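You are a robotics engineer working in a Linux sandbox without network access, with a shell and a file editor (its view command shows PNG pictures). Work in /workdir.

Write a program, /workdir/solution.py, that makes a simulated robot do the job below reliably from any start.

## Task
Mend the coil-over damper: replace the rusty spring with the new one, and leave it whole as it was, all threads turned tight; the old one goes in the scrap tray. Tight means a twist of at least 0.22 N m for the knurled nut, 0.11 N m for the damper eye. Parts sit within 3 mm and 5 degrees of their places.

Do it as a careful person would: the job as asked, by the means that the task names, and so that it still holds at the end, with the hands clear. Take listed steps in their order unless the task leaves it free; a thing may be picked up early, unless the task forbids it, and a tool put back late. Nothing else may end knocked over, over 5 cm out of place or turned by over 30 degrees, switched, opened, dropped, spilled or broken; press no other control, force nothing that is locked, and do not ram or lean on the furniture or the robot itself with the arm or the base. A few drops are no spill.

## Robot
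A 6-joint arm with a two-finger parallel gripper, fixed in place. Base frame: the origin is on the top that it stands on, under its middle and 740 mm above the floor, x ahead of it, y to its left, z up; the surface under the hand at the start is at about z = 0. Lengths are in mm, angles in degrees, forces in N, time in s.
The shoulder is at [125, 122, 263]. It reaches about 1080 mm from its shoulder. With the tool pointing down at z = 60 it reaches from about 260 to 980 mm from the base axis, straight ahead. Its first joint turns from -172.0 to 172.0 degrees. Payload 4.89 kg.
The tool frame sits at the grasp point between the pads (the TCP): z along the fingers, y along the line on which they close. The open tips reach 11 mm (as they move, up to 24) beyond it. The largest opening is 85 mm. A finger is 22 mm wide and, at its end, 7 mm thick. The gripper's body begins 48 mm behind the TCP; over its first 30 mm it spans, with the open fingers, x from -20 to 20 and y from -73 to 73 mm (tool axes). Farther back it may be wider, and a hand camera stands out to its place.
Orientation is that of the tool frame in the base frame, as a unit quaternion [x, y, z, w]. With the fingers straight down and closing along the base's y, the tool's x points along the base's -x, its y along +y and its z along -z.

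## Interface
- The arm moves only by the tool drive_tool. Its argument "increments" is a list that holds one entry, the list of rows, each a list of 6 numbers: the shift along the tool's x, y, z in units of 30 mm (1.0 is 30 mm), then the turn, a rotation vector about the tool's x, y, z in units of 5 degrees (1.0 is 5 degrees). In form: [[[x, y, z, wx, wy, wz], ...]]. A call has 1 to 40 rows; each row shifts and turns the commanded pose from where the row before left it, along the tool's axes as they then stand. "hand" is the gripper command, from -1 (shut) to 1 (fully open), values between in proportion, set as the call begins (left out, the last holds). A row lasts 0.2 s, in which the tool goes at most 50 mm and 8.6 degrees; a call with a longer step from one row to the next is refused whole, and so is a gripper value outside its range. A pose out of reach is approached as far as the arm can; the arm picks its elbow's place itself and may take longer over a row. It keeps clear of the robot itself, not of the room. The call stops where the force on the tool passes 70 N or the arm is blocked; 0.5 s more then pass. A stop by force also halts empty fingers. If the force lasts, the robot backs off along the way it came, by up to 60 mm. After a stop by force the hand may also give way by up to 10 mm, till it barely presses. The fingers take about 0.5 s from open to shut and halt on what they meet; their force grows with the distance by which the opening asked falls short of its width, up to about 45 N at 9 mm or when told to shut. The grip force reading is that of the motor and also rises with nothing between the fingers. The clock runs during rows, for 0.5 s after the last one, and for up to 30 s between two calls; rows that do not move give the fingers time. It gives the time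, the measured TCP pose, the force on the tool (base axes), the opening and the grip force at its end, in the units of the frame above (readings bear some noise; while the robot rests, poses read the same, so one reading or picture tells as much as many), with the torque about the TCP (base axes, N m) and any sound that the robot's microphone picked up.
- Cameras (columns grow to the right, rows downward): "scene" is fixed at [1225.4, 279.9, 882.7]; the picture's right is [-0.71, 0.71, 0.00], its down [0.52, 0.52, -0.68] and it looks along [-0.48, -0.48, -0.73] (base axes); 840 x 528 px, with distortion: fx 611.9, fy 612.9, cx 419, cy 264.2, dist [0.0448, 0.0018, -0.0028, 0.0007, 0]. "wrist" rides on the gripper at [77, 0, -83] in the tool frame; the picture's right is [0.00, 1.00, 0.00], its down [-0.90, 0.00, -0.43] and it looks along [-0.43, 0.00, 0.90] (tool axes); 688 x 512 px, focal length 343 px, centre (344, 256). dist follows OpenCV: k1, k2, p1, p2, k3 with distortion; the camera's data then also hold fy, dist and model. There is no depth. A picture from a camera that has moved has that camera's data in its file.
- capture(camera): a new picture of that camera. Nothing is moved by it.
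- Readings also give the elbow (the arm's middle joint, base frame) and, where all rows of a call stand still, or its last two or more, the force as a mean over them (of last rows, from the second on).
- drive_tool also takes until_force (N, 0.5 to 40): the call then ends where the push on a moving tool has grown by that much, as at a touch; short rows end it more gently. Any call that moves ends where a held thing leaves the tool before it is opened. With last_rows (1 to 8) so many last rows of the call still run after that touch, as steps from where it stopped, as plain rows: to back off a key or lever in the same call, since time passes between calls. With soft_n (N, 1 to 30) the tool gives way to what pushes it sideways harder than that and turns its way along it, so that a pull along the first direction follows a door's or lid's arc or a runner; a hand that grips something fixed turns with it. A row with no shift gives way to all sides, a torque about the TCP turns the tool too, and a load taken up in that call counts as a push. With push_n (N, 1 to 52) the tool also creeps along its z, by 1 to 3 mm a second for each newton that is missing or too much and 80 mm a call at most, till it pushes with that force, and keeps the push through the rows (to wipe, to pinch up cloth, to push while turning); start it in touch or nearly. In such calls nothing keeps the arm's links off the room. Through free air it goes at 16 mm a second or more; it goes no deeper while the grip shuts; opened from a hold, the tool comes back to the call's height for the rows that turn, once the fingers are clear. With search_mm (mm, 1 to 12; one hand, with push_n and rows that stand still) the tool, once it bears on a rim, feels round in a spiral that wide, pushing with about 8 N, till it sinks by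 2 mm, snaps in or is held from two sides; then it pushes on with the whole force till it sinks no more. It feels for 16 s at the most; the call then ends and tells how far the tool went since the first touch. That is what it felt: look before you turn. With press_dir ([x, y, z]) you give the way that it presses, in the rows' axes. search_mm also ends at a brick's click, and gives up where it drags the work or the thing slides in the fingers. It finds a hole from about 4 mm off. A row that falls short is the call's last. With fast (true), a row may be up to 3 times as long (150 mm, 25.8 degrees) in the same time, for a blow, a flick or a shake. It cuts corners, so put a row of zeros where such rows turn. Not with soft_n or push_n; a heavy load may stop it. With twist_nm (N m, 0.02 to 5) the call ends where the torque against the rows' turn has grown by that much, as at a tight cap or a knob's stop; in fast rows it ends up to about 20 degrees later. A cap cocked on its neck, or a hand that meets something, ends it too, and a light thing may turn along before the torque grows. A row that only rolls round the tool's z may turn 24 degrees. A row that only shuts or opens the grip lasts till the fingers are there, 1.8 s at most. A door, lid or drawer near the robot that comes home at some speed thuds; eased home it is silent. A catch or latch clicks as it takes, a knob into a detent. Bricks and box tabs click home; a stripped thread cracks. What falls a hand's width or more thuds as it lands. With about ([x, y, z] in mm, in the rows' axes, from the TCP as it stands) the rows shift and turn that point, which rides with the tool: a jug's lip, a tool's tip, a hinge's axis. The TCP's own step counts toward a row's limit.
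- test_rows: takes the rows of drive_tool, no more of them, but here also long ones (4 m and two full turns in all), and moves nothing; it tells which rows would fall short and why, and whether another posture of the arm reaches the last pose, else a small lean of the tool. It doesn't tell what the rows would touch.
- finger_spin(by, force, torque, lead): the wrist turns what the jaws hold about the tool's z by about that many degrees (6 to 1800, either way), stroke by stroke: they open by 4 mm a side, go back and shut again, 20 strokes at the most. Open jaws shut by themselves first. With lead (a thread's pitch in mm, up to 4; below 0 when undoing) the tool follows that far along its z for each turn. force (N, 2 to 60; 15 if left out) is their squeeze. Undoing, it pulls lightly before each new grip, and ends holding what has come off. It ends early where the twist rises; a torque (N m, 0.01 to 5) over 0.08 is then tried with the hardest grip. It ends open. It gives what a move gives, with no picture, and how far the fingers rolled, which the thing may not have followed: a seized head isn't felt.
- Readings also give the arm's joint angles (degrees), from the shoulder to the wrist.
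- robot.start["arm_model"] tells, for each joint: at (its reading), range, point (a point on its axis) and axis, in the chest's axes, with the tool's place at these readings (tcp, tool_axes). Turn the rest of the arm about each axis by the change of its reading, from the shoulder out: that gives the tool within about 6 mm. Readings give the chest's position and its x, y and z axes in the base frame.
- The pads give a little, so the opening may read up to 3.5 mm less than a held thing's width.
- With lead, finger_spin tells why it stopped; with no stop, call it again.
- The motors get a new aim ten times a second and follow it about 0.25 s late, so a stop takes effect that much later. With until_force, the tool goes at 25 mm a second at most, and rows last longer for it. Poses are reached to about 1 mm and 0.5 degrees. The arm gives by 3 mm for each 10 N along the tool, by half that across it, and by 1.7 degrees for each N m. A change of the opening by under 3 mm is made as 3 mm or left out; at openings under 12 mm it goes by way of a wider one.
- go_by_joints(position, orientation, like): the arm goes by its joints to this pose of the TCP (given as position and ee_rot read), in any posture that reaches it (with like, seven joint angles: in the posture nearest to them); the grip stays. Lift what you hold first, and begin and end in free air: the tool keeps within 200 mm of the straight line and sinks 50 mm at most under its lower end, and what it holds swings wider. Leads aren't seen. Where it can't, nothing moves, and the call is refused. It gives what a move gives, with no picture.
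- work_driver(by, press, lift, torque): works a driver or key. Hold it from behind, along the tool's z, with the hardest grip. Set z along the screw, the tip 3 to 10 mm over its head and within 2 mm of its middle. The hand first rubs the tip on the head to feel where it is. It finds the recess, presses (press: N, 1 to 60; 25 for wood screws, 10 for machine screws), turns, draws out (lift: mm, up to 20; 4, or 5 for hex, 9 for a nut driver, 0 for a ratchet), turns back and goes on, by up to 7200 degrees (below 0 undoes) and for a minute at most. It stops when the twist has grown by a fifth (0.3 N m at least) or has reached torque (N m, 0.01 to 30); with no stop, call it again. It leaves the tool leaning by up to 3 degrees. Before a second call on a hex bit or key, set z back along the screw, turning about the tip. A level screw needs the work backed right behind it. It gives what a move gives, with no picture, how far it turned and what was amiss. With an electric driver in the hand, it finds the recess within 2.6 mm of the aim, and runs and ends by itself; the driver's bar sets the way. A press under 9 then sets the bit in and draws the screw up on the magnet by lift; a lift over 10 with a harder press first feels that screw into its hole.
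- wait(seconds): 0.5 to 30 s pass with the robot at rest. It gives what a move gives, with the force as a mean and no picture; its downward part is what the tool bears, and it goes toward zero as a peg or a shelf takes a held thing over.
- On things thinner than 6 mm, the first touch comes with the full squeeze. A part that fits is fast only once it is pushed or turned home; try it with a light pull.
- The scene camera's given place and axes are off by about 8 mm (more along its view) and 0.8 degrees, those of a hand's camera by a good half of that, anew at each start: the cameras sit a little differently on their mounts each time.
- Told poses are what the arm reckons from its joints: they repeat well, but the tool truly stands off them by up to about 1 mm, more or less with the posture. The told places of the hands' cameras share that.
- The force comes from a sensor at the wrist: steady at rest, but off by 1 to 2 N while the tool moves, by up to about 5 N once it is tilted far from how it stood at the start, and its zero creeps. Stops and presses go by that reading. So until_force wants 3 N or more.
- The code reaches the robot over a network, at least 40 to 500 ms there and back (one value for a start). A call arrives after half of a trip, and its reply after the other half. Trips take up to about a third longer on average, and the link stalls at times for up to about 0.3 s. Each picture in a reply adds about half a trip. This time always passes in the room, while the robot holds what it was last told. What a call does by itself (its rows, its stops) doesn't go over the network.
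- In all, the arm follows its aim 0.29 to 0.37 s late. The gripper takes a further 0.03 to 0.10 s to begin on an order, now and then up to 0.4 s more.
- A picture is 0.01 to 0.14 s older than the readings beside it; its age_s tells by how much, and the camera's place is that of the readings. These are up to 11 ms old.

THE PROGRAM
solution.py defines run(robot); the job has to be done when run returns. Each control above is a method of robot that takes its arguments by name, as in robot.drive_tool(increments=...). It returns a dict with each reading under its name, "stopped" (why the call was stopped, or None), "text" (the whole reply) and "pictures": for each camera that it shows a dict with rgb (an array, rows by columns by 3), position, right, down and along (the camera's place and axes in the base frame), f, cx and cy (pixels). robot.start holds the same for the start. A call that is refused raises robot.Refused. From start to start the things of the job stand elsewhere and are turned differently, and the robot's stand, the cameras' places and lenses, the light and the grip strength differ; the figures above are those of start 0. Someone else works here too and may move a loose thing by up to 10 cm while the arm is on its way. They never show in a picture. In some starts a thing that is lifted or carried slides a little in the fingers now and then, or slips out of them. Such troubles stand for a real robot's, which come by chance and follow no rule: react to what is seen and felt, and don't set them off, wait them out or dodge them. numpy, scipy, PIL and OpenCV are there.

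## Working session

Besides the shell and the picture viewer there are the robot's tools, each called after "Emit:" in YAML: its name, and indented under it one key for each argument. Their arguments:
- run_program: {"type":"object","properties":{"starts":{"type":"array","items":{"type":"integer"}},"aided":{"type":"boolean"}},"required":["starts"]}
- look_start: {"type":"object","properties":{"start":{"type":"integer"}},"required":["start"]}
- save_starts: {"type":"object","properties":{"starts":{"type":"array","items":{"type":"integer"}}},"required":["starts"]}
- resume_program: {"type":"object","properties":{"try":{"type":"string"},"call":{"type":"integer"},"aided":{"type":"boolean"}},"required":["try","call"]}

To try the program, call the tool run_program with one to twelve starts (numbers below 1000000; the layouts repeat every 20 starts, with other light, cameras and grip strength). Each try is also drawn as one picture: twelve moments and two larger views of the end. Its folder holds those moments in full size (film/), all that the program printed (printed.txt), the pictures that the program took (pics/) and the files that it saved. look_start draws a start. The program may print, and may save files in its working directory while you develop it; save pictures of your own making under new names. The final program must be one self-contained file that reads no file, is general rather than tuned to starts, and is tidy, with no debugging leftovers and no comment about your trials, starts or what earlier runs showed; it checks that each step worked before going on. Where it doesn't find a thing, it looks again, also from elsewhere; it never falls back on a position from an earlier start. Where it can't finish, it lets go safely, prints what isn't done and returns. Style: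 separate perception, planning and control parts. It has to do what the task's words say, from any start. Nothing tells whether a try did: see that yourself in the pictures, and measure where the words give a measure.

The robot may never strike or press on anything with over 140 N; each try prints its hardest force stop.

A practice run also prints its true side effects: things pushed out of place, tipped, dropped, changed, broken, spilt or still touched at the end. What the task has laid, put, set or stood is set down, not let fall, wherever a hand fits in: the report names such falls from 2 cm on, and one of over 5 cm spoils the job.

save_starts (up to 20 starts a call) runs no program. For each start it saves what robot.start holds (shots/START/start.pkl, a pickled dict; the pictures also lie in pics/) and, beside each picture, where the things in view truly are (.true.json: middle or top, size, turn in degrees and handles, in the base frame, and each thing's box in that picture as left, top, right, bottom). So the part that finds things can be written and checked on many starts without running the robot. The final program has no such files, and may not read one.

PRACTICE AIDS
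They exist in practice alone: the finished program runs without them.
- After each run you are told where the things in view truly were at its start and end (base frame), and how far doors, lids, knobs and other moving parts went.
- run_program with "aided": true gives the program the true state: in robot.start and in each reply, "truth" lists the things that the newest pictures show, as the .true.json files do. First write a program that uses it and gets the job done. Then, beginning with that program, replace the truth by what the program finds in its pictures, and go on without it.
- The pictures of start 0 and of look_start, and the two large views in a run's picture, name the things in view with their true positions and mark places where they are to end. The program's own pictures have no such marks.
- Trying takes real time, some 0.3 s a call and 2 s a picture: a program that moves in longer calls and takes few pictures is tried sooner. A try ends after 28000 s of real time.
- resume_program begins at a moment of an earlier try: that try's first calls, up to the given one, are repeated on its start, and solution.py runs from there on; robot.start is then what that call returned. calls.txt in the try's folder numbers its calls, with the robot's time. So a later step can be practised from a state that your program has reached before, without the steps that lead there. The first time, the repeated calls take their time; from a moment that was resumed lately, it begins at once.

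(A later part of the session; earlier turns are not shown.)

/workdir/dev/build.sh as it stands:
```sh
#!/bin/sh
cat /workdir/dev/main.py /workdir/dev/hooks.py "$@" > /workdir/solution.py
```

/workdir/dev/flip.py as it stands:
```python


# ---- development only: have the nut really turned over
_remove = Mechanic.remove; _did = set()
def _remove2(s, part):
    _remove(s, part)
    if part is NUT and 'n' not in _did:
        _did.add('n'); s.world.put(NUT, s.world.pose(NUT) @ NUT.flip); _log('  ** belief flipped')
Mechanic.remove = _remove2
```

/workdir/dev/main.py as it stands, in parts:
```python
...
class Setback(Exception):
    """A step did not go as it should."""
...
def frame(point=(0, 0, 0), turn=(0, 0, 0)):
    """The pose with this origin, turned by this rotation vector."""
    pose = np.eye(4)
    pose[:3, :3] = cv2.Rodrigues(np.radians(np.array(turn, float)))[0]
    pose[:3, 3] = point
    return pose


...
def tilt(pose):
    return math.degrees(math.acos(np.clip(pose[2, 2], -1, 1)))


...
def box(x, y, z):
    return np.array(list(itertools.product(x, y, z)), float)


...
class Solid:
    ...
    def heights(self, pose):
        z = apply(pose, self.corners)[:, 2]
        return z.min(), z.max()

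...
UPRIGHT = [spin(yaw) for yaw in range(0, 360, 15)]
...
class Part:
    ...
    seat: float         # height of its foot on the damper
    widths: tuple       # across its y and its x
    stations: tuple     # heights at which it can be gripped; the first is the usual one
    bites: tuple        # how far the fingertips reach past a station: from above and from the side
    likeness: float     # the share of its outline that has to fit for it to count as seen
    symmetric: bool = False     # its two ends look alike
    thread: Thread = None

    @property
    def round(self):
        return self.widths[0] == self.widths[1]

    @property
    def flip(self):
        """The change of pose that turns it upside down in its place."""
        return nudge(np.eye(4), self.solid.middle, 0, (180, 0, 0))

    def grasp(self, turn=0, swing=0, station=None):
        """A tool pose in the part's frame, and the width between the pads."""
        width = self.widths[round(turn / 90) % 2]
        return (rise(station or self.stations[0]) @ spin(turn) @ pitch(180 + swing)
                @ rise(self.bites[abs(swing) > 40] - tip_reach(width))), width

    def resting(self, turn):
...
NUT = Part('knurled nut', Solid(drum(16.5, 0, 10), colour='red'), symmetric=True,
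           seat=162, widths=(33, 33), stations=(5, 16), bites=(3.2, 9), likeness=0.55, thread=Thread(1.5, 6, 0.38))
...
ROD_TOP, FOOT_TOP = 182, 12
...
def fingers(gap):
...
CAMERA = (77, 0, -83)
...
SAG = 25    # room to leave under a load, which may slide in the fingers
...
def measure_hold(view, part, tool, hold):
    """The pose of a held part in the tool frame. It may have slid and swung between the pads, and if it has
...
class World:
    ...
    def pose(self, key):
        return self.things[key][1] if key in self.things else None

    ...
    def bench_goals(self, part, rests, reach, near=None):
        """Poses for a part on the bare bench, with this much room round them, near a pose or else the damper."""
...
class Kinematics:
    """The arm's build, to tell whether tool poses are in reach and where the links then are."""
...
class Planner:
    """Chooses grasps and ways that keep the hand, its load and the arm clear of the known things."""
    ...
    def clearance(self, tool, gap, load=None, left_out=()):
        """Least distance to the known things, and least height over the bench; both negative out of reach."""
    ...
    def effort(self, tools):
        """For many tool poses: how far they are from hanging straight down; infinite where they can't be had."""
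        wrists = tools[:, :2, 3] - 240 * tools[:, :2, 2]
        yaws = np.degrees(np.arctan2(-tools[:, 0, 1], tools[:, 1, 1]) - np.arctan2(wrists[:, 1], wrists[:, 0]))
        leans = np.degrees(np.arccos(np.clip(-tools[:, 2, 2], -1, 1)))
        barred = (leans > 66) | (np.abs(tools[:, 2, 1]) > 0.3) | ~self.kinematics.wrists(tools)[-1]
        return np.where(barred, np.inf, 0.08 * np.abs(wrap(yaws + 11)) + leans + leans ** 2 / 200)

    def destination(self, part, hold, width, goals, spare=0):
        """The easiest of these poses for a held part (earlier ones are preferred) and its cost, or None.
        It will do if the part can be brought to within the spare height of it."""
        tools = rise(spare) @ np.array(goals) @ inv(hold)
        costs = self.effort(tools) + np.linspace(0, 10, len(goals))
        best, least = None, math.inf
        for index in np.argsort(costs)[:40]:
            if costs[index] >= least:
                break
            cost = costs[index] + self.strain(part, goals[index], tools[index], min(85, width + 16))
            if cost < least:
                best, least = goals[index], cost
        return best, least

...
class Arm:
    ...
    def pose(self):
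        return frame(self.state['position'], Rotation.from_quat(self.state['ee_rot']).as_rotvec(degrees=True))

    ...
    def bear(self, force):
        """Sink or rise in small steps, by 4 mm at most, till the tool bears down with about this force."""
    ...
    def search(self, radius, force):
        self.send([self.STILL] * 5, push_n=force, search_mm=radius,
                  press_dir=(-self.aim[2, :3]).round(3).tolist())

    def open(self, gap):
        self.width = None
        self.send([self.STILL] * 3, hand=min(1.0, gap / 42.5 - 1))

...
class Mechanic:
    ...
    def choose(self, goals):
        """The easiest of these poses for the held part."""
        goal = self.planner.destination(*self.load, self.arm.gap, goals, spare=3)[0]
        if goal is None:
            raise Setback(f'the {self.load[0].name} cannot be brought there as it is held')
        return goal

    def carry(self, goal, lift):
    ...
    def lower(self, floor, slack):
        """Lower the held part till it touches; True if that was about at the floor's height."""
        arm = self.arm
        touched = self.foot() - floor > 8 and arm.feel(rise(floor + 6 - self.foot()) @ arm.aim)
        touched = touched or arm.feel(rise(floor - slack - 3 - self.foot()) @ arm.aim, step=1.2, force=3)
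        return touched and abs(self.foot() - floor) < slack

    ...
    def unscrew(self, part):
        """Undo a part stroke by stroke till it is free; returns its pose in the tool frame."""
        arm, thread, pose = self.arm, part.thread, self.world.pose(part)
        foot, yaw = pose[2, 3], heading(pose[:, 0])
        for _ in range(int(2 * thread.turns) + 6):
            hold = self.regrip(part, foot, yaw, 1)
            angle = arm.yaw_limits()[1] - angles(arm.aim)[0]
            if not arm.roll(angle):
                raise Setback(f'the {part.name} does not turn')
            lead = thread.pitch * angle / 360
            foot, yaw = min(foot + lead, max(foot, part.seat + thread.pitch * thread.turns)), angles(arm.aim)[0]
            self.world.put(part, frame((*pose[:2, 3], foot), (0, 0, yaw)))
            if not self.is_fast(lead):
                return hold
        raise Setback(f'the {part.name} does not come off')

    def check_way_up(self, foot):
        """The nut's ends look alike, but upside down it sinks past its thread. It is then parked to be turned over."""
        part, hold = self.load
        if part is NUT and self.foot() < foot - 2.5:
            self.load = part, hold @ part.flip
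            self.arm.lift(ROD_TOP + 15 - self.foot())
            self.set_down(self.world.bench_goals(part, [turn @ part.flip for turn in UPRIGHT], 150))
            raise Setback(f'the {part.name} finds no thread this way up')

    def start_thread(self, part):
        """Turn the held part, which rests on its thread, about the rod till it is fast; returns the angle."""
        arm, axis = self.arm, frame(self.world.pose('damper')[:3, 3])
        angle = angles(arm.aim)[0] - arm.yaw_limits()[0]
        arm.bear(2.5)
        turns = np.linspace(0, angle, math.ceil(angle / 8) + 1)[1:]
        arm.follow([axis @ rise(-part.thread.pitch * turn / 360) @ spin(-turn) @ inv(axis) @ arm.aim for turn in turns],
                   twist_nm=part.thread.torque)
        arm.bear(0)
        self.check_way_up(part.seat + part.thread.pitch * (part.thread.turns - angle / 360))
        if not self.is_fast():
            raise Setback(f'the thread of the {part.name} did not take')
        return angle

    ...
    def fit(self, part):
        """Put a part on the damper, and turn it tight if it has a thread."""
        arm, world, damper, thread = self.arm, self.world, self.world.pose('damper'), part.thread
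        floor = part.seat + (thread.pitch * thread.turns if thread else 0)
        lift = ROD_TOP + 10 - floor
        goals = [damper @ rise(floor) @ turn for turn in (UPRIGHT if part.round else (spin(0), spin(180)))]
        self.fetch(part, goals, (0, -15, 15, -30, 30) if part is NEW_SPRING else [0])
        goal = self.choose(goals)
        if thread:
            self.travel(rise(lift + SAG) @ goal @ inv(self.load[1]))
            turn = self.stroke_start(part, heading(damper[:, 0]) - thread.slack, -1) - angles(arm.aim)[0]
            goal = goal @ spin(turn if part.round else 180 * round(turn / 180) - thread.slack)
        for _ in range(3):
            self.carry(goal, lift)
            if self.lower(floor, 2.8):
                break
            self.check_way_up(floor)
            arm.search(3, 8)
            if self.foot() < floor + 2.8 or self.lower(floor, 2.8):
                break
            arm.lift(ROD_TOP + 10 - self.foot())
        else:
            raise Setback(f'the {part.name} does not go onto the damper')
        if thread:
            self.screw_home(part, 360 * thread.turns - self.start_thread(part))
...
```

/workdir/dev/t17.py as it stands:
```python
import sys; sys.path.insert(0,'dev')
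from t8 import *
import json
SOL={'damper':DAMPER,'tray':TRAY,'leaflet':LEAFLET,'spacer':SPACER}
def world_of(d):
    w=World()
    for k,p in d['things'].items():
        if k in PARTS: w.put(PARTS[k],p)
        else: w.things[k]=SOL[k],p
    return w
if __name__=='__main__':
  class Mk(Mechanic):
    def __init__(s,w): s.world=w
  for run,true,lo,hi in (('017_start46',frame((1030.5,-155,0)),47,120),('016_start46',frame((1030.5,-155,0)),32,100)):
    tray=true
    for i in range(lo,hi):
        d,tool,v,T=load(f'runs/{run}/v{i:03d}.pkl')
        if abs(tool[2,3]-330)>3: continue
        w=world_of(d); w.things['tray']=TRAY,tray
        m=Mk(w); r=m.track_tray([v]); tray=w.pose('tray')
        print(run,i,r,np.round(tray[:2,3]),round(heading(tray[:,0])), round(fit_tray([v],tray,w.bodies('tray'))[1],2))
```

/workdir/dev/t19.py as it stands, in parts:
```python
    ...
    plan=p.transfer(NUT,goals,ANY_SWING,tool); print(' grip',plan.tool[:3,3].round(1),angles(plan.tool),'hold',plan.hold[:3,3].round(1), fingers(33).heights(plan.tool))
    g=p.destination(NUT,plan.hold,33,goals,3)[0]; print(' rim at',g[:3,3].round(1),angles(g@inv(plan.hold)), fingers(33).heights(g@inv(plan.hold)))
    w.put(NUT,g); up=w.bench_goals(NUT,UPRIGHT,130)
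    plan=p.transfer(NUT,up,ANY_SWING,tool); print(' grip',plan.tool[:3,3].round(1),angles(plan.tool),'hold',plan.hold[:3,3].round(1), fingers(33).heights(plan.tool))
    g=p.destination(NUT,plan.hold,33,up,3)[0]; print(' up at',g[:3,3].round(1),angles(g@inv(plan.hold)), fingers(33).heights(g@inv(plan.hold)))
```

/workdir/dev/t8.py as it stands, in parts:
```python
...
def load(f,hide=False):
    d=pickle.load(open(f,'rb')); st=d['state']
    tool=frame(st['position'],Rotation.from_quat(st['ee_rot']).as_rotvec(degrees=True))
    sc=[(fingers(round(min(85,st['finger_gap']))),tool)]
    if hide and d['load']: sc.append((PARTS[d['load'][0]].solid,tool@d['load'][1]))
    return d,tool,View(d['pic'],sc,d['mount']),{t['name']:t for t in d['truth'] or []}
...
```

```bash
cd /workdir && python - <<'EOF'
s=open('dev/main.py').read()
def rep(a,b):
    global s
    assert s.count(a)==1,(a,s.count(a))
    s=s.replace(a,b)
rep('''    def destination(self, part, hold, width, goals, spare=0):
        """The easiest of these poses for a held part (earlier ones are preferred) and its cost, or None.
        It will do if the part can be brought to within the spare height of it."""
''','''    def destination(self, part, hold, width, goals, spare=0):
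        """The easiest of these poses for a held part (earlier ones are preferred) and its cost, or None.
        It will do if the part can be brought to within the spare height over it."""
''')
rep('''        """The easiest of these poses for the held part."""
        goal = self.planner.destination(*self.load, self.arm.gap, goals, spare=3)[0]
        if goal is None:
            raise Setback(f'the {self.load[0].name} cannot be brought there as it is held')
        return goal
''','''        """The easiest of these poses for the held part; if need be, one where the fingertips may touch down first."""
        for spare in (0, 7, SAG):
            goal = self.planner.destination(*self.load, self.arm.gap, goals, spare)[0]
            if goal is not None:
                return goal
        raise Setback(f'the {self.load[0].name} cannot be brought there as it is held')
''')
rep('''    @property
    def flip(self):
''','''    @property
    def entry(self):
        """The height of its foot where, put on the damper, it meets its thread or else its seat."""
        return self.seat + (self.thread.pitch * self.thread.turns if self.thread else 0)

    @property
    def flip(self):
''')
rep("max(foot, part.seat + thread.pitch * thread.turns)), angles","max(foot, part.entry)), angles")
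rep('''    def check_way_up(self, foot):
''','''    def check_way_up(self):
''')
rep("if part is NUT and self.foot() < foot - 2.5:","if part is NUT and self.foot() < part.entry - 3:")
rep('''        self.check_way_up(part.seat + part.thread.pitch * (part.thread.turns - angle / 360))
''','')
rep('''        arm.bear(2.5)
''','''        arm.bear(2.5)
        self.check_way_up()
''')
rep("self.check_way_up(floor)","self.check_way_up()")
rep('''        floor = part.seat + (thread.pitch * thread.turns if thread else 0)
        lift = ROD_TOP + 10 - floor
''','''        floor, lift = part.entry, ROD_TOP + 10 - part.entry
''')
open('dev/main.py','w').write(s)
EOF
awk 'length>120' dev/main.py
python - <<'EOF'
import glob,re
out=[]
for f in sorted(glob.glob('/workdir/runs/0[12]*/log.txt')):
    if f[14:17]<'016': continue
    L=open(f).read().split('\n'); z=None; on=False
    for i,l in enumerate(L):
        if on and 'twist_nm' in l: out.append((round(foot+z-z0-171,1),f[14:25],tr)); on=False
        if '!!' in l: on=False
        m=re.search(r'p=\[[-\d.]+, [-\d.]+, ([-\d.]+)\]',l)
        if m: z=float(m.group(1))
        if l.startswith('  lower(knurled'):
            foot=float(l.split('foot')[-1]); z0=z; on=foot>150; tr=(re.findall(r'tilt (\d+)',l) or ['?'])[0]
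print(sorted(out))
EOF
cat > dev/t21.py <<'EOF'
import sys; sys.path.insert(0,'dev')
from main import *
for h,a in (((14.9,0,24.8),-52),((14,0,24.5),-50),((12.8,0,24.4),-49),((11.3,0,25.4),-45)):
    g,_=NUT.grasp(90,45,16); h0=inv(g)
    best=None
    for sw in (45,-45):
      for t in (90,270):
        h0=inv(NUT.grasp(t,sw,16)[0])
        if h0[0,3]>0:
            hh=h0.copy(); hh[:3,:3]=(frame(turn=(0,np.sign(h0[0,2])*-(abs(a)-45)*-1*np.sign(h0[2,2])*1,0))@h0)[:3,:3]; hh[:3,3]=h
            best=(round(tilt(hh),1),fingers(33).heights(inv(hh))[0].round(1))
            hh[:3,:3]=(frame(turn=(0,np.sign(h0[0,2])*(abs(a)-45)*-1*np.sign(h0[2,2])*1,0))@h0)[:3,:3]
            best+=(round(tilt(hh),1),fingers(33).heights(inv(hh))[0].round(1))
    print(h,a,best)
EOF
python dev/t21.py
```

```text
[(-9.8, '017_start65', '?'), (-5.7, '020_start12', '180'), (-5.2, '019_start8/', '180'), (-5.0, '021_start14', '180'), (-4.8, '021_start15', '179'), (-4.6, '021_start1/', '180'), (-3.7, '019_start8/', '179'), (-0.8, '016_start43', '?'), (-0.7, '020_start3/', '0'), (-0.7, '021_start10', '0'), (-0.6, '016_start42', '?'), (-0.6, '021_start12', '0'), (-0.5, '017_start53', '?'), (-0.5, '017_start64', '?'), (-0.5, '019_start19', '0'), (-0.4, '020_start10', '0'), (-0.3, '016_start58', '?'), (-0.3, '019_start0/', '0'), (-0.2, '017_start52', '?'), (-0.2, '017_start61', '?'), (-0.2, '017_start66', '?'), (-0.1, '016_start45', '?'), (-0.1, '016_start54', '?'), (-0.0, '016_start40', '?'), (0.0, '019_start12', '0'), (-0.0, '020_start5/', '0'), (0.1, '016_start41', '?'), (0.1, '017_start50', '?'), (0.1, '017_start62', '?'), (0.1, '017_start63', '?'), (0.2, '016_start44', '?'), (0.2, '016_start55', '?'), (0.2, '019_start17', '2'), (0.3, '019_start5/', '0'), (0.3, '020_start12', '0'), (0.4, '017_start60',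 '?'), (0.4, '020_start8/', '0'), (0.5, '016_start57', '?'), (0.5, '016_start59', '?'), (0.5, '021_start5/', '0'), (0.6, '017_start51', '?'), (0.6, '017_start65', '?'), (0.8, '019_start8/', '0'), (0.8, '020_start14', '0'), (0.8, '021_start14', '0'), (0.9, '018_start19', '0')]
(14.9, 0, 24.8) -52 (128.0, np.float64(4.1), 142.0, np.float64(3.7))
(14, 0, 24.5) -50 (130.0, np.float64(3.2), 140.0, np.float64(3.0))
(12.8, 0, 24.4) -49 (131.0, np.float64(2.2), 139.0, np.float64(2.1))
(11.3, 0, 25.4) -45 (135.0, np.float64(1.8), 135.0, np.float64(1.8))
```

```bash
cd /workdir && cat > dev/t21.py <<'EOF'
import sys,re; sys.path.insert(0,'dev')
from t17 import *
for run in ('021_start12','021_start10','021_start14','021_start1','021_start15'):
    L=open(f'runs/{run}/log.txt').read().split('\n')
    i=next(i for i,l in enumerate(L) if '!! choose' in l)
    while 'picture' not in L[i]: i-=1
    d,tool,v,T=load(f"runs/{run}/{L[i].split()[-1]}.pkl")
    st=pickle.load(open(f"shots/{run.split('start')[1]}/start.pkl",'rb'))
    w=world_of(d); line=np.arange(-450,451,10); pts=box(line,line,[0])+(*w.pose('damper')[:2,3],0); w.bench=pts,np.full(len(pts),200.)
    p=Planner(w,Kinematics(st)); h=measure_hold(v,NUT,tool,d['load'][1]); goals=w.bench_goals(NUT,UPRIGHT,130)
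    tools=np.array(goals)@inv(h); e=p.effort(tools); k=e.argmin()
    print(run,h[:3,3].round(1),round(tilt(h),1),'effort',e[k].round(1),'clear',np.round(p.clearance(tools[k],49,left_out=[NUT]),1),'tips',np.round(fingers(33).heights(tools[k])[0],1),
          [p.destination(NUT,h,33,goals,s)[0] is not None for s in (0,3,7,25)])
EOF
python dev/t21.py
```

```text
021_start12 [14.   0.  24.5] 130.4 effort 62.6 clear [86.8 -2.4] tips 3.2 [False, False, True, True]
021_start10 [14.9  0.  24.8] 127.8 effort 66.2 clear [100.2  -7.3] tips 4.1 [False, False, False, True]
021_start14 [12.8  0.  24.4] 131.0 effort 61.1 clear [103.1  -1.9] tips 2.2 [False, False, True, True]
021_start1 [12.8 -0.1 25.3] 130.7 effort 61.8 clear [85.5 -2. ] tips 2.8 [False, False, True, True]
021_start15 [-0.9  0.1 19.4] 179.1 effort 1.3 clear [54.7 -1.9] tips -3.9 [False, False, True, True]
```

```bash
cd /workdir && python - <<'EOF'
s=open('dev/main.py').read()
def rep(a,b):
    global s
    assert s.count(a)==1,(a,s.count(a))
    s=s.replace(a,b)
rep('''        costs = self.effort(tools) + np.linspace(0, 10, len(goals))
''','''        low_camera = (70 - tools[:, 2] @ (*CAMERA, 1)).clip(0)
        costs = self.effort(tools) + low_camera + np.linspace(0, 10, len(goals))
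''')
rep("if need be, one where the fingertips may touch down first.","if need be, one where the hand may touch down first.")
open('dev/main.py','w').write(s)
EOF
awk 'length>120' dev/main.py; sed -i 's/goals,3)/goals)/; s/33,up,3)/33,up)/' dev/t19.py; python dev/t19.py | sed 's/np.float64//g' | cut -c1-150; sh dev/build.sh dev/flip.py && python -c "import solution"
```

```text
018_start0 v018.pkl 192 158 1.3
 grip [741.7  -2.6  25.9] (-14.999999995544702, array([ 43.4666622 , -11.64685704])) hold [ 4.2  0.  18.3] ((1.8000003731083432), (83.91766510102849))
 rim at [774.6  32.5  16.5] (-29.999999999999986, array([-38.97114317,  22.5       ])) ((2.3578643726183586), (84.47552909739909))
 grip [752.1  45.5  26.5] (-29.999999999999993, array([ 38.97114317, -22.5       ])) hold [-11.3   0.   25.4] ((2.357864376269049), (84.47552910104977
 up at [760.3  15.    0. ] (-14.999999999999993, array([-43.46666218,  11.64685703])) ((1.8578643762690206), (83.97552910104974))
018_start17 v018.pkl 192 148 1.2
 grip [ 292.1 -620.3   25.9] (-15.000000022292525, array([ 43.46666214, -11.64685697])) hold [ 4.2 -0.  18.3] ((1.8000000658442517), (83.9176649096937
 rim at [ 622.2 -497.8   16.5] (-90.00000000000001, array([2.46145223e-15, 4.50000000e+01])) ((2.3578643875498813), (84.4755291123306))
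 grip [ 622.2 -471.8   26.5] (-90.0, array([ 2.7554553e-15, -4.5000000e+01])) hold [-11.3   0.   25.4] ((2.357864376269049), (84.47552910104977))
 up at [ 182.2 -612.8    0. ] (-105.00000000000003, array([11.64685703, 43.46666218])) ((1.8578643762691023), (83.97552910104983))
018_start12 v018.pkl 192 192 0.9
 grip [650.3  -2.4  25.9] (-15.000000002373243, array([ 43.4666622 , -11.64685703])) hold [ 4.2 -0.  18.3] ((1.8000002834667903), (83.91766500731418))
 rim at [614.5  45.2  16.5] (-6.217248937900877e-15, array([-4.50000000e+01,  1.47250119e-14])) ((2.3578643735795666), (84.47552909836031))
 grip [588.5  45.2  26.5] (-1.687538997430238e-14, array([ 4.50000000e+01, -1.32994956e-30])) hold [-11.3   0.   25.4] ((2.357864376269049), (84.47552
 up at [619.5  25.2   0. ] (-5.329070518200751e-15, array([-4.50000000e+01,  1.10218212e-14])) ((1.857864376269145), (83.97552910104987))
018_start19 v018.pkl 192 190 0.8
 grip [ 670.8 -103.3   25.9] (-15.000000001790681, array([ 43.46666217, -11.64685702])) hold [ 4.2 -0.  18.3] ((1.8000002812615072), (83.9176650212730
 rim at [614.8 -56.8  16.5] (-15.0, array([-43.46666218,  11.64685703])) ((2.357864378795025), (84.47552910357577))
 grip [589.7 -50.1  26.5] (-15.000000000000025, array([ 43.46666218, -11.64685703])) hold [-11.3  -0.   25.4] ((2.357864376269049), (84.47552910104977
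 up at [630.  -65.5   0. ] (-30.000000000000057, array([-38.97114317,  22.5       ])) ((1.8578643762690241), (83.97552910104974))
```

Emit:
run_program:
  starts: [1,15,12,10,14,5,17,7]
  aided: true

```text
start 1: the program ran to its end; ended at 861 s after 501 calls; force stops 0; side effects: none; picture: runs/022_start1/film.png
truly, at the start (base frame, mm): new spring middle [873.0, -232.0, 45.0], turned 87.0 degrees; spring retainer middle [810.0, -155.0, 154.0], turned 180.0 degrees; knurled nut middle [810.0, -155.0, 167.0], turned 180.0 degrees; damper eye middle [810.0, -155.0, 194.0], turned 180.0 degrees; rusty spring middle [810.0, -155.0, 107.0], turned 180.0 degrees; scrap tray top [1030.0, -155.0, 4.0], turned 180.0 degrees
truly, at the end (base frame, mm): new spring middle [809.0, -154.0, 107.0], turned 72.0 degrees; spring retainer middle [810.0, -155.0, 154.0], turned 165.0 degrees; knurled nut middle [810.0, -155.0, 167.0], turned -130.0 degrees; damper eye middle [810.0, -155.0, 194.0], turned -179.0 degrees; rusty spring middle [1000.0, -153.0, 49.0], turned -180.0 degrees; scrap tray top [1030.0, -155.0, 4.0], turned 180.0 degrees
Setback: the part slipped out of the fingers.
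Setback: the knurled nut finds no thread this way up.
The damper is mended and the rusty spring is scrapped.

start 15: the program ran to its end; ended at 804 s after 410 calls; force stops 0; side effects: none; picture: runs/022_start15/film.png
truly, at the start (base frame, mm): new spring middle [890.0, -174.0, 45.0], turned 108.0 degrees; spring retainer middle [810.0, -155.0, 154.0], turned 180.0 degrees; knurled nut middle [810.0, -155.0, 167.0], turned 180.0 degrees; damper eye middle [810.0, -155.0, 194.0], turned 180.0 degrees; rusty spring middle [810.0, -155.0, 107.0], turned 180.0 degrees; scrap tray top [1030.0, -155.0, 4.0], turned 180.0 degrees
truly, at the end (base frame, mm): new spring middle [811.0, -155.0, 107.0], turned 139.0 degrees; spring retainer middle [810.0, -155.0, 154.0], turned 165.0 degrees; knurled nut middle [810.0, -155.0, 167.0], turned -83.0 degrees; damper eye middle [810.0, -155.0, 194.0], turned 178.0 degrees; rusty spring middle [1007.0, -155.0, 49.0], turned -179.0 degrees; leaflet middle [734.0, -404.0, 133.0], turned -161.0 degrees
Setback: the part slipped out of the fingers.
The damper is mended and the rusty spring is scrapped.

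start 12: the program ran to its end; ended at 927 s after 498 calls; force stops 0; side effects: none; picture: runs/022_start12/film.png
truly, at the start (base frame, mm): new spring middle [790.0, -37.0, 45.0], turned 141.0 degrees; spring retainer middle [760.0, -155.0, 154.0], turned 180.0 degrees; knurled nut middle [760.0, -155.0, 167.0], turned -180.0 degrees; damper eye middle [760.0, -155.0, 194.0], turned 180.0 degrees; rusty spring middle [760.0, -155.0, 107.0], turned 180.0 degrees; scrap tray top [980.0, -155.0, 4.0], turned 180.0 degrees
truly, at the end (base frame, mm): new spring middle [761.0, -155.0, 107.0], turned 128.0 degrees; spring retainer middle [760.0, -155.0, 154.0], turned 165.0 degrees; knurled nut middle [760.0, -155.0, 167.0], turned -88.0 degrees; damper eye middle [760.0, -155.0, 194.0], turned 180.0 degrees; rusty spring middle [984.0, -157.0, 49.0], turned -180.0 degrees; leaflet middle [638.0, -373.0, 133.0], turned 171.0 degrees
Setback: the knurled nut finds no thread this way up.
The damper is mended and the rusty spring is scrapped.

start 10: the program ran to its end; ended at 827 s after 492 calls; force stops 0; side effects: none; picture: runs/022_start10/film.png
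truly, at the start (base frame, mm): new spring middle [602.0, -58.0, 45.0], turned 106.0 degrees; spring retainer middle [810.0, -155.0, 154.0], turned 180.0 degrees; knurled nut middle [810.0, -155.0, 167.0], turned -180.0 degrees; damper eye middle [810.0, -155.0, 194.0], turned 180.0 degrees; rusty spring middle [810.0, -155.0, 107.0], turned 180.0 degrees; scrap tray top [1030.0, -155.0, 4.0], turned 180.0 degrees
truly, at the end (base frame, mm): new spring middle [811.0, -155.0, 107.0], turned 96.0 degrees; spring retainer middle [810.0, -155.0, 154.0], turned 164.0 degrees; knurled nut middle [810.0, -155.0, 167.0], turned 35.0 degrees; damper eye middle [810.0, -155.0, 194.0], turned -180.0 degrees; rusty spring middle [1008.0, -157.0, 49.0], turned 180.0 degrees; scrap tray top [1030.0, -155.0, 4.0], turned -180.0 degrees
Setback: the knurled nut finds no thread this way up.
The damper is mended and the rusty spring is scrapped.

start 14: the program ran to its end; ended at 1047 s after 574 calls; force stops 0; side effects: none; picture: runs/022_start14/film.png
truly, at the start (base frame, mm): new spring middle [667.0, -92.0, 45.0], turned 84.0 degrees; spring retainer middle [760.0, -155.0, 154.0], turned 180.0 degrees; knurled nut middle [760.0, -155.0, 167.0], turned -180.0 degrees; damper eye middle [760.0, -155.0, 194.0], turned 180.0 degrees; rusty spring middle [760.0, -155.0, 107.0], turned 180.0 degrees; scrap tray top [980.0, -155.0, 4.0], turned 180.0 degrees
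truly, at the end (base frame, mm): new spring middle [760.0, -154.0, 107.0], turned 68.0 degrees; spring retainer middle [760.0, -155.0, 154.0], turned 165.0 degrees; knurled nut middle [760.0, -155.0, 167.0], turned 154.0 degrees; damper eye middle [760.0, -155.0, 194.0], turned -179.0 degrees; rusty spring middle [982.0, -157.0, 49.0], turned -179.0 degrees
Setback: the knurled nut finds no thread this way up.
Setback: the knurled nut is not where it was.
Setback: the knurled nut finds no thread this way up.
The damper is mended and the rusty spring is scrapped.

start 5: the program ran to its end; ended at 841 s after 495 calls; force stops 0; side effects: none; picture: runs/022_start5/film.png
truly, at the start (base frame, mm): new spring middle [680.0, -186.0, 45.0], turned 88.0 degrees; spring retainer middle [810.0, -155.0, 154.0], turned 180.0 degrees; knurled nut middle [810.0, -155.0, 167.0], turned -180.0 degrees; damper eye middle [810.0, -155.0, 194.0], turned 180.0 degrees; rusty spring middle [810.0, -155.0, 107.0], turned 180.0 degrees; scrap tray top [1030.0, -155.0, 4.0], turned 180.0 degrees
truly, at the end (base frame, mm): new spring middle [811.0, -156.0, 107.0], turned 86.0 degrees; spring retainer middle [810.0, -155.0, 154.0], turned -180.0 degrees; knurled nut middle [810.0, -155.0, 167.0], turned -20.0 degrees; damper eye middle [810.0, -155.0, 194.0], turned -179.0 degrees; rusty spring middle [1007.0, -156.0, 49.0], turned -180.0 degrees; scrap tray top [1030.0, -155.0, 4.0], turned -180.0 degrees; leaflet middle [712.0, -404.0, 133.0], turned -165.0 degrees
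Setback: the part slipped out of the fingers.
Setback: the knurled nut finds no thread this way up.
The damper is mended and the rusty spring is scrapped.

start 17: the program ran to its end; ended at 837 s after 498 calls; force stops 0; side effects: none; picture: runs/022_start17/film.png
truly, at the start (base frame, mm): new spring middle [317.0, -496.0, 45.0], turned -144.0 degrees; spring retainer middle [463.0, -682.0, 154.0], turned 135.0 degrees; knurled nut middle [463.0, -682.0, 167.0], turned 135.0 degrees; damper eye middle [463.0, -682.0, 194.0], turned 135.0 degrees; rusty spring middle [463.0, -682.0, 107.0], turned 135.0 degrees; scrap tray top [619.0, -838.0, 4.0], turned 135.0 degrees
truly, at the end (base frame, mm): new spring middle [463.0, -683.0, 107.0], turned -157.0 degrees; spring retainer middle [463.0, -683.0, 154.0], turned 120.0 degrees; knurled nut middle [463.0, -682.0, 167.0], turned -105.0 degrees; damper eye middle [463.0, -682.0, 194.0], turned 136.0 degrees; rusty spring middle [616.0, -841.0, 49.0], turned 165.0 degrees
Setback: the knurled nut finds no thread this way up.
The damper is mended and the rusty spring is scrapped.

start 7: the program ran to its end; ended at 818 s after 401 calls; force stops 0; side effects: none; picture: runs/022_start7/film.png
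truly, at the start (base frame, mm): new spring middle [631.0, -202.0, 45.0], turned 86.0 degrees; spring retainer middle [760.0, -155.0, 154.0], turned 180.0 degrees; knurled nut middle [760.0, -155.0, 167.0], turned 180.0 degrees; damper eye middle [760.0, -155.0, 194.0], turned 180.0 degrees; rusty spring middle [760.0, -155.0, 107.0], turned 180.0 degrees; scrap tray top [980.0, -155.0, 4.0], turned 180.0 degrees
truly, at the end (base frame, mm): new spring middle [760.0, -155.0, 107.0], turned 86.0 degrees; spring retainer middle [760.0, -155.0, 154.0], turned 165.0 degrees; knurled nut middle [507.0, -291.0, 5.0], turned -30.0 degrees; damper eye middle [680.0, -5.0, 21.0], turned 180.0 degrees; rusty spring middle [982.0, -156.0, 49.0], turned -180.0 degrees; scrap tray top [980.0, -155.0, 4.0], turned 180.0 degrees
Setback: the knurled nut finds no thread this way up.
Setback: the fingers did not close on the part.
Setback: the fingers did not close on the part.
Setback: the fingers did not close on the part.
Setback: the fingers did not close on the part.
Setback: the fingers did not close on the part.
Setback: the fingers did not close on the part.
Setback: the fingers did not close on the part.
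Setback: the fingers did not close on the part.
Setback: the fingers did not close on the part.
Not done: fit the knurled nut; fit the damper eye.
```

```bash
cd /workdir; awk '/finds no thread/{f=1} f' runs/022_start7/log.txt | grep -v 'settle\|track_tray\|find_tray\|!! fit\|!! rearr\|recover' | cut -c1-175 | head -120
```

```text
  !! start_thread: the knurled nut finds no thread this way up
      #306 t=634.5 rows=3 {'hand': 0.45176470588235307} p=[509.2, -274.7, 48.4] yaw=-45.2 lean=[1.0, -1.1] F=[-0.49, 0.18, -0.17] T=-0.01 Z=0.012 gap=61.6 
      #307 t=636.4 rows=4 {} p=[510.4, -274.6, 148.5] yaw=-45.2 lean=[1.0, -1.1] F=[-0.4, 0.3, -0.1] T=0.0 Z=0.012 gap=61.6 
      #308 t=638.1 rows=3 {'hand': 1.0} p=[510.5, -274.7, 148.3] yaw=-45.2 lean=[1.0, -1.1] F=[-0.47, 0.29, -0.22] T=-0.01 Z=0.012 gap=85.3 
== fit (knurled nut) at call 308
  transfer(knurled nut) -> None [0.0s]
== rearrange (knurled nut) at call 308
  transfer(knurled nut) -> None [0.1s]
  transfer(knurled nut) -> Plan(tool=<[501.1, -270.2, 25.9] yaw -30 lean [39.0, -22.0]> gap=59) [0.3s]
  transfer(knurled nut) -> Plan(tool=<[501.1, -270.2, 25.9] yaw -30 lean [39.0, -22.0]> gap=59) [0.2s]
      #309 t=641.6 rows=3 {'hand': 0.388235294117647} p=[510.5, -274.7, 148.3] yaw=-45.2 lean=[1.0, -1.1] F=[-0.51, 0.33, -0.22] T=-0.01 Z=0.012 gap=59.1 
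      #310 t=644.5 rows=9 {} p=[501.6, -269.9, 47.1] yaw=-30.0 lean=[38.9, -22.5] F=[-0.9, -1.0, 0.7] T=0.14 Z=0.012 gap=59.1 
      #311 picture v064
  recheck(knurled nut) -> 0.41 [0.0s] TRUE [510.0, -275.0, 5.0] yaw -38.0 tilt 179 err [-0.4, 0.2, -0.0]
  transfer(knurled nut) -> Plan(tool=<[501.0, -269.8, 25.9] yaw -30 lean [39.0, -22.0]> gap=59) [0.2s]
      #312 t=646.7 rows=2 {} p=[501.7, -269.9, 47.1] yaw=-30.1 lean=[38.9, -22.4] F=[-0.8, -1.1, 0.8] T=0.15 Z=0.012 gap=59.1 
      #313 t=649.5 rows=9 {'until_force': 4} p=[501.3, -269.9, 30.4] yaw=-30.1 lean=[38.9, -22.4] F=[-0.5, -1.3, 1.1] T=0.15 Z=0.012 gap=59.1 
      #314 picture v065
  recheck(knurled nut) -> 0.15 [0.1s] TRUE [510.0, -275.0, 5.0] yaw -38.0 tilt 179 err [-0.4, 0.0, -0.0]
      #315 t=652.5 rows=4 {'hand': -1.0} p=[501.1, -268.9, 33.8] yaw=-29.9 lean=[39.3, -22.5] F=[-1.47, 0.8, 7.31] T=0.17 Z=0.012 gap=0.0 
  !! take: the fingers did not close on the part
      #316 t=654.8 rows=3 {'hand': -0.7176470588235294} p=[501.0, -268.8, 34.1] yaw=-29.9 lean=[39.3, -22.5] F=[-0.33, -1.0, 1.49] T=0.14 Z=0.012 gap=11.9 
      #317 t=656.6 rows=4 {} p=[501.5, -269.7, 131.0] yaw=-29.9 lean=[39.3, -22.5] F=[-0.2, -0.9, 0.1] T=0.07 Z=0.012 gap=11.9 
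      #318 t=658.6 rows=3 {'hand': 1.0} p=[501.6, -269.8, 130.8] yaw=-29.9 lean=[39.3, -22.5] F=[-0.31, -1.01, 0.34] T=0.09 Z=0.012 gap=85.3 
== fit (knurled nut) at call 318
  transfer(knurled nut) -> None [0.0s]
== rearrange (knurled nut) at call 318
  transfer(knurled nut) -> None [0.1s]
  transfer(knurled nut) -> Plan(tool=<[500.9, -270.0, 25.9] yaw -30 lean [39.0, -22.0]> gap=59) [0.2s]
  transfer(knurled nut) -> Plan(tool=<[500.9, -270.0, 25.9] yaw -30 lean [39.0, -22.0]> gap=59) [0.2s]
      #319 t=662.1 rows=3 {'hand': 0.388235294117647} p=[501.6, -269.7, 130.8] yaw=-29.9 lean=[39.3, -22.5] F=[-0.32, -1.02, 0.33] T=0.07 Z=0.012 gap=59.1 
      #320 t=664.2 rows=5 {} p=[501.6, -269.9, 52.3] yaw=-30.0 lean=[39.1, -22.4] F=[-0.7, -1.1, 0.7] T=0.13 Z=0.012 gap=59.1 
      #321 picture v066
  recheck(knurled nut) -> 12.86 [0.0s] TRUE [509.0, -289.0, 5.0] yaw -30.0 tilt 180 err [-1.0, 1.3, -0.0]
  transfer(knurled nut) -> Plan(tool=<[499.3, -282.7, 25.9] yaw -30 lean [39.0, -22.0]> gap=59) [0.2s]
      #322 t=666.4 rows=2 {} p=[499.0, -282.9, 51.2] yaw=-30.0 lean=[39.1, -22.4] F=[-0.6, -1.0, 0.2] T=0.12 Z=0.012 gap=59.1 
      #323 picture v067
  recheck(knurled nut) -> 0.31 [0.1s] TRUE [509.0, -289.0, 5.0] yaw -30.0 tilt 180 err [-0.9, 1.0, -0.0]
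  transfer(knurled nut) -> Plan(tool=<[499.4, -283.0, 25.9] yaw -30 lean [39.0, -22.0]> gap=59) [0.2s]
      #324 t=668.7 rows=2 {} p=[499.1, -282.8, 51.1] yaw=-30.0 lean=[39.1, -22.4] F=[-0.5, -1.0, 0.5] T=0.12 Z=0.012 gap=59.1 
      #325 t=671.5 rows=9 {'until_force': 4} p=[499.4, -282.8, 34.3] yaw=-30.0 lean=[39.1, -22.4] F=[-0.5, -1.5, 0.8] T=0.16 Z=0.012 gap=59.1 
      #326 picture v068
  recheck(knurled nut) -> 0.18 [0.0s] TRUE [509.0, -289.0, 5.0] yaw -30.0 tilt 180 err [-0.8, 0.9, -0.0]
      #327 t=674.3 rows=4 {'hand': -1.0} p=[499.4, -282.8, 34.3] yaw=-30.0 lean=[39.1, -22.4] F=[-0.48, -1.22, 0.9] T=0.12 Z=0.012 gap=0.0 
  !! take: the fingers did not close on the part
      #328 t=676.1 rows=3 {'hand': -0.7176470588235294} p=[499.4, -282.8, 34.4] yaw=-30.0 lean=[39.1, -22.4] F=[-0.42, -1.27, 0.93] T=0.13 Z=0.012 gap=11.9 
      #329 t=678.0 rows=4 {} p=[499.4, -283.1, 133.9] yaw=-30.0 lean=[39.1, -22.4] F=[-0.5, -1.5, 0.2] T=0.14 Z=0.012 gap=11.9 
      #330 t=680.0 rows=3 {'hand': 1.0} p=[499.5, -283.2, 133.8] yaw=-30.0 lean=[39.1, -22.4] F=[-0.35, -1.4, 0.15] T=0.12 Z=0.012 gap=85.3 
== fit (knurled nut) at call 330
  transfer(knurled nut) -> None [0.0s]
== rearrange (knurled nut) at call 330
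  transfer(knurled nut) -> None [0.1s]
  transfer(knurled nut) -> Plan(tool=<[499.6, -283.1, 25.9] yaw -30 lean [39.0, -22.0]> gap=59) [0.2s]
  transfer(knurled nut) -> Plan(tool=<[499.6, -283.1, 25.9] yaw -30 lean [39.0, -22.0]> gap=59) [0.2s]
      #331 t=683.3 rows=3 {'hand': 0.388235294117647} p=[499.5, -283.2, 133.8] yaw=-30.0 lean=[39.1, -22.4] F=[-0.32, -1.39, 0.13] T=0.11 Z=0.012 gap=59.1 
      #332 t=685.4 rows=5 {} p=[498.8, -282.7, 55.3] yaw=-30.0 lean=[39.1, -22.4] F=[-0.4, -1.1, 0.7] T=0.11 Z=0.012 gap=59.1 
      #333 picture v069
  recheck(knurled nut) -> 2.67 [0.0s] TRUE [507.0, -291.0, 5.0] yaw -30.0 tilt 180 err [-0.1, 0.6, -0.0]
  transfer(knurled nut) -> Plan(tool=<[498.3, -285.4, 25.9] yaw -30 lean [39.0, -22.0]> gap=59) [0.2s]
      #334 t=687.6 rows=2 {} p=[498.6, -285.5, 55.5] yaw=-30.0 lean=[39.1, -22.4] F=[-0.4, -1.1, 0.5] T=0.11 Z=0.012 gap=59.1 
      #335 t=690.4 rows=9 {'until_force': 4} p=[498.4, -285.4, 36.3] yaw=-30.0 lean=[39.1, -22.4] F=[-0.3, -1.2, 1.0] T=0.13 Z=0.012 gap=59.1 
      #336 picture v070
  recheck(knurled nut) -> 0.55 [0.1s] TRUE [507.0, -291.0, 5.0] yaw -30.0 tilt 180 err [0.5, 0.6, -0.0]
      #337 t=693.3 rows=4 {'hand': -1.0} p=[498.4, -285.4, 36.4] yaw=-30.0 lean=[39.1, -22.4] F=[-0.41, -1.26, 0.95] T=0.12 Z=0.012 gap=0.0 
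  !! take: the fingers did not close on the part
      #338 t=695.1 rows=3 {'hand': -0.7176470588235294} p=[498.4, -285.4, 36.3] yaw=-30.0 lean=[39.1, -22.4] F=[-0.41, -1.26, 0.95] T=0.13 Z=0.012 gap=11.9 
      #339 t=696.9 rows=4 {} p=[498.5, -285.2, 136.1] yaw=-30.0 lean=[39.1, -22.4] F=[-0.4, -1.3, 0.2] T=0.14 Z=0.012 gap=11.9 
      #340 t=698.9 rows=3 {'hand': 1.0} p=[498.5, -285.3, 135.9] yaw=-30.0 lean=[39.1, -22.4] F=[-0.44, -1.32, 0.21] T=0.14 Z=0.012 gap=85.3 
== fit (knurled nut) at call 340
  transfer(knurled nut) -> None [0.0s]
== rearrange (knurled nut) at call 340
  transfer(knurled nut) -> None [0.1s]
  transfer(knurled nut) -> Plan(tool=<[498.8, -285.4, 25.9] yaw -30 lean [39.0, -22.0]> gap=59) [0.2s]
  transfer(knurled nut) -> Plan(tool=<[498.8, -285.4, 25.9] yaw -30 lean [39.0, -22.0]> gap=59) [0.2s]
      #341 t=702.2 rows=3 {'hand': 0.388235294117647} p=[498.5, -285.3, 135.9] yaw=-30.0 lean=[39.1, -22.4] F=[-0.43, -1.34, 0.21] T=0.13 Z=0.012 gap=59.1 
      #342 t=704.2 rows=5 {} p=[498.6, -285.5, 57.9] yaw=-30.0 lean=[39.1, -22.4] F=[-0.3, -1.4, 0.8] T=0.14 Z=0.012 gap=59.1 
      #343 picture v071
  recheck(knurled nut) -> 0.48 [0.0s] TRUE [507.0, -291.0, 5.0] yaw -30.0 tilt 180 err [0.0, 0.7, -0.0]
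  transfer(knurled nut) -> Plan(tool=<[498.4, -285.3, 25.9] yaw -30 lean [39.0, -22.0]> gap=59) [0.2s]
      #344 t=706.5 rows=2 {} p=[498.6, -285.5, 57.9] yaw=-30.0 lean=[39.1, -22.4] F=[-0.6, -1.4, 0.7] T=0.15 Z=0.012 gap=59.1 
      #345 t=709.5 rows=10 {'until_force': 4} p=[498.3, -284.6, 35.3] yaw=-30.0 lean=[39.1, -22.4] F=[-0.4, -1.6, 0.8] T=0.17 Z=0.012 gap=59.1 
      #346 picture v072
  recheck(knurled nut) -> 0.32 [0.1s] TRUE [507.0, -291.0, 5.0] yaw -30.0 tilt 180 err [-0.3, 0.7, -0.0]
      #347 t=712.3 rows=4 {'hand': -1.0} p=[498.4, -284.5, 35.2] yaw=-29.7 lean=[38.8, -22.4] F=[-0.44, -1.36, 0.69] T=0.16 Z=0.012 gap=0.0 
  !! take: the fingers did not close on the part
      #348 t=714.1 rows=3 {'hand': -0.7176470588235294} p=[498.4, -284.4, 35.2] yaw=-29.7 lean=[38.8, -22.4] F=[-0.43, -1.34, 0.71] T=0.14 Z=0.012 gap=11.9 
      #349 t=716.0 rows=4 {} p=[498.7, -285.0, 134.8] yaw=-29.7 lean=[38.8, -22.4] F=[-0.3, -1.2, 0.2] T=0.1 Z=0.012 gap=11.9 
      #350 t=718.2 rows=3 {'hand': 1.0} p=[498.6, -285.0, 135.8] yaw=-29.7 lean=[38.8, -22.4] F=[-0.46, -1.16, 0.38] T=0.1 Z=0.012 gap=85.3 
== fit (knurled nut) at call 350
  transfer(knurled nut) -> None [0.0s]
== rearrange (knurled nut) at call 350
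  transfer(knurled nut) -> None [0.1s]
  transfer(knurled nut) -> Plan(tool=<[498.0, -285.3, 25.9] yaw -30 lean [39.0, -22.0]> gap=59) [0.2s]
  transfer(knurled nut) -> Plan(tool=<[498.0, -285.3, 25.9] yaw -30 lean [39.0, -22.0]> gap=59) [0.2s]
      #351 t=721.4 rows=3 {'hand': 0.388235294117647} p=[498.6, -285.0, 135.8] yaw=-29.7 lean=[38.8, -22.4] F=[-0.46, -1.16, 0.39] T=0.11 Z=0.012 gap=59.1 
      #352 t=723.5 rows=5 {} p=[498.3, -284.8, 56.9] yaw=-29.7 lean=[38.8, -22.4] F=[-0.3, -1.3, 0.7] T=0.15 Z=0.012 gap=59.1 
      #353 picture v073
  recheck(knurled nut) -> 0.34 [0.0s] TRUE [507.0, -291.0, 5.0] yaw -30.0 tilt 180 err [0.0, 0.7, -0.0]
  transfer(knurled nut) -> Plan(tool=<[498.4, -285.3, 25.9] yaw -30 lean [39.0, -22.0]> gap=59) [0.2s]
      #354 t=725.8 rows=2 {} p=[498.3, -284.8, 56.9] yaw=-29.7 lean=[38.8, -22.4] F=[-0.3, -1.0, 0.8] T=0.12 Z=0.012 gap=59.1 
      #355 t=728.8 rows=10 {'until_force': 4} p=[498.4, -285.0, 35.8] yaw=-29.7 lean=[38.8, -22.4] F=[-0.7, -1.4, 0.6] T=0.17 Z=0.012 gap=59.1 
      #356 picture v074
  recheck(knurled nut) -> 0.63 [0.0s] TRUE [507.0, -291.0, 5.0] yaw -30.0 tilt 180 err [0.6, 0.6, -0.0]
      #357 t=731.6 rows=4 {'hand': -1.0} p=[498.4, -285.0, 35.8] yaw=-29.7 lean=[38.8, -22.4] F=[-0.69, -1.32, 0.73] T=0.17 Z=0.012 gap=0.0 
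  !! take: the fingers did not close on the part
      #358 t=733.6 rows=3 {'hand': -0.7176470588235294} p=[498.4, -285.0, 35.8] yaw=-29.7 lean=[38.8, -22.4] F=[-0.69, -1.34, 0.73] T=0.16 Z=0.012 gap=11.9 
      #359 t=735.5 rows=4 {} p=[498.5, -285.3, 135.7] yaw=-29.7 lean=[38.8, -22.4] F=[-0.4, -1.5, 0.7] T=0.14 Z=0.012 gap=11.9 
      #360 t=737.5 rows=3 {'hand': 1.0} p=[498.5, -285.3, 135.5] yaw=-29.7 lean=[38.8, -22.4] F=[-0.29, -1.49, 0.51] T=0.15 Z=0.012 gap=84.8 
== fit (knurled nut) at call 360
  transfer(knurled nut) -> None [0.0s]
== rearrange (knurled nut) at call 360
  transfer(knurled nut) -> None [0.1s]
  transfer(knurled nut) -> Plan(tool=<[499.0, -285.4, 25.9] yaw -30 lean [39.0, -22.0]> gap=59) [0.2s]
  transfer(knurled nut) -> Plan(tool=<[499.0, -285.4, 25.9] yaw -30 lean [39.0, -22.0]> gap=59) [0.2s]
      #361 t=740.8 rows=3 {'hand': 0.388235294117647} p=[498.5, -285.3, 135.5] yaw=-29.7 lean=[38.8, -22.4] F=[-0.28, -1.49, 0.5] T=0.13 Z=0.012 gap=58.9 
      #362 t=742.9 rows=5 {} p=[498.5, -285.2, 57.5] yaw=-29.7 lean=[38.8, -22.4] F=[-0.5, -1.1, 0.8] T=0.13 Z=0.012 gap=58.9 
      #363 picture v075
  recheck(knurled nut) -> 0.27 [0.0s] TRUE [507.0, -291.0, 5.0] yaw -30.0 tilt 180 err [0.4, 0.7, -0.0]
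  transfer(knurled nut) -> Plan(tool=<[498.8, -285.3, 25.9] yaw -30 lean [39.0, -22.0]> gap=59) [0.2s]
      #364 t=745.0 rows=2 {} p=[498.5, -285.2, 57.6] yaw=-29.7 lean=[38.8, -22.4] F=[-0.6, -1.5, 0.8] T=0.16 Z=0.012 gap=58.9 
```

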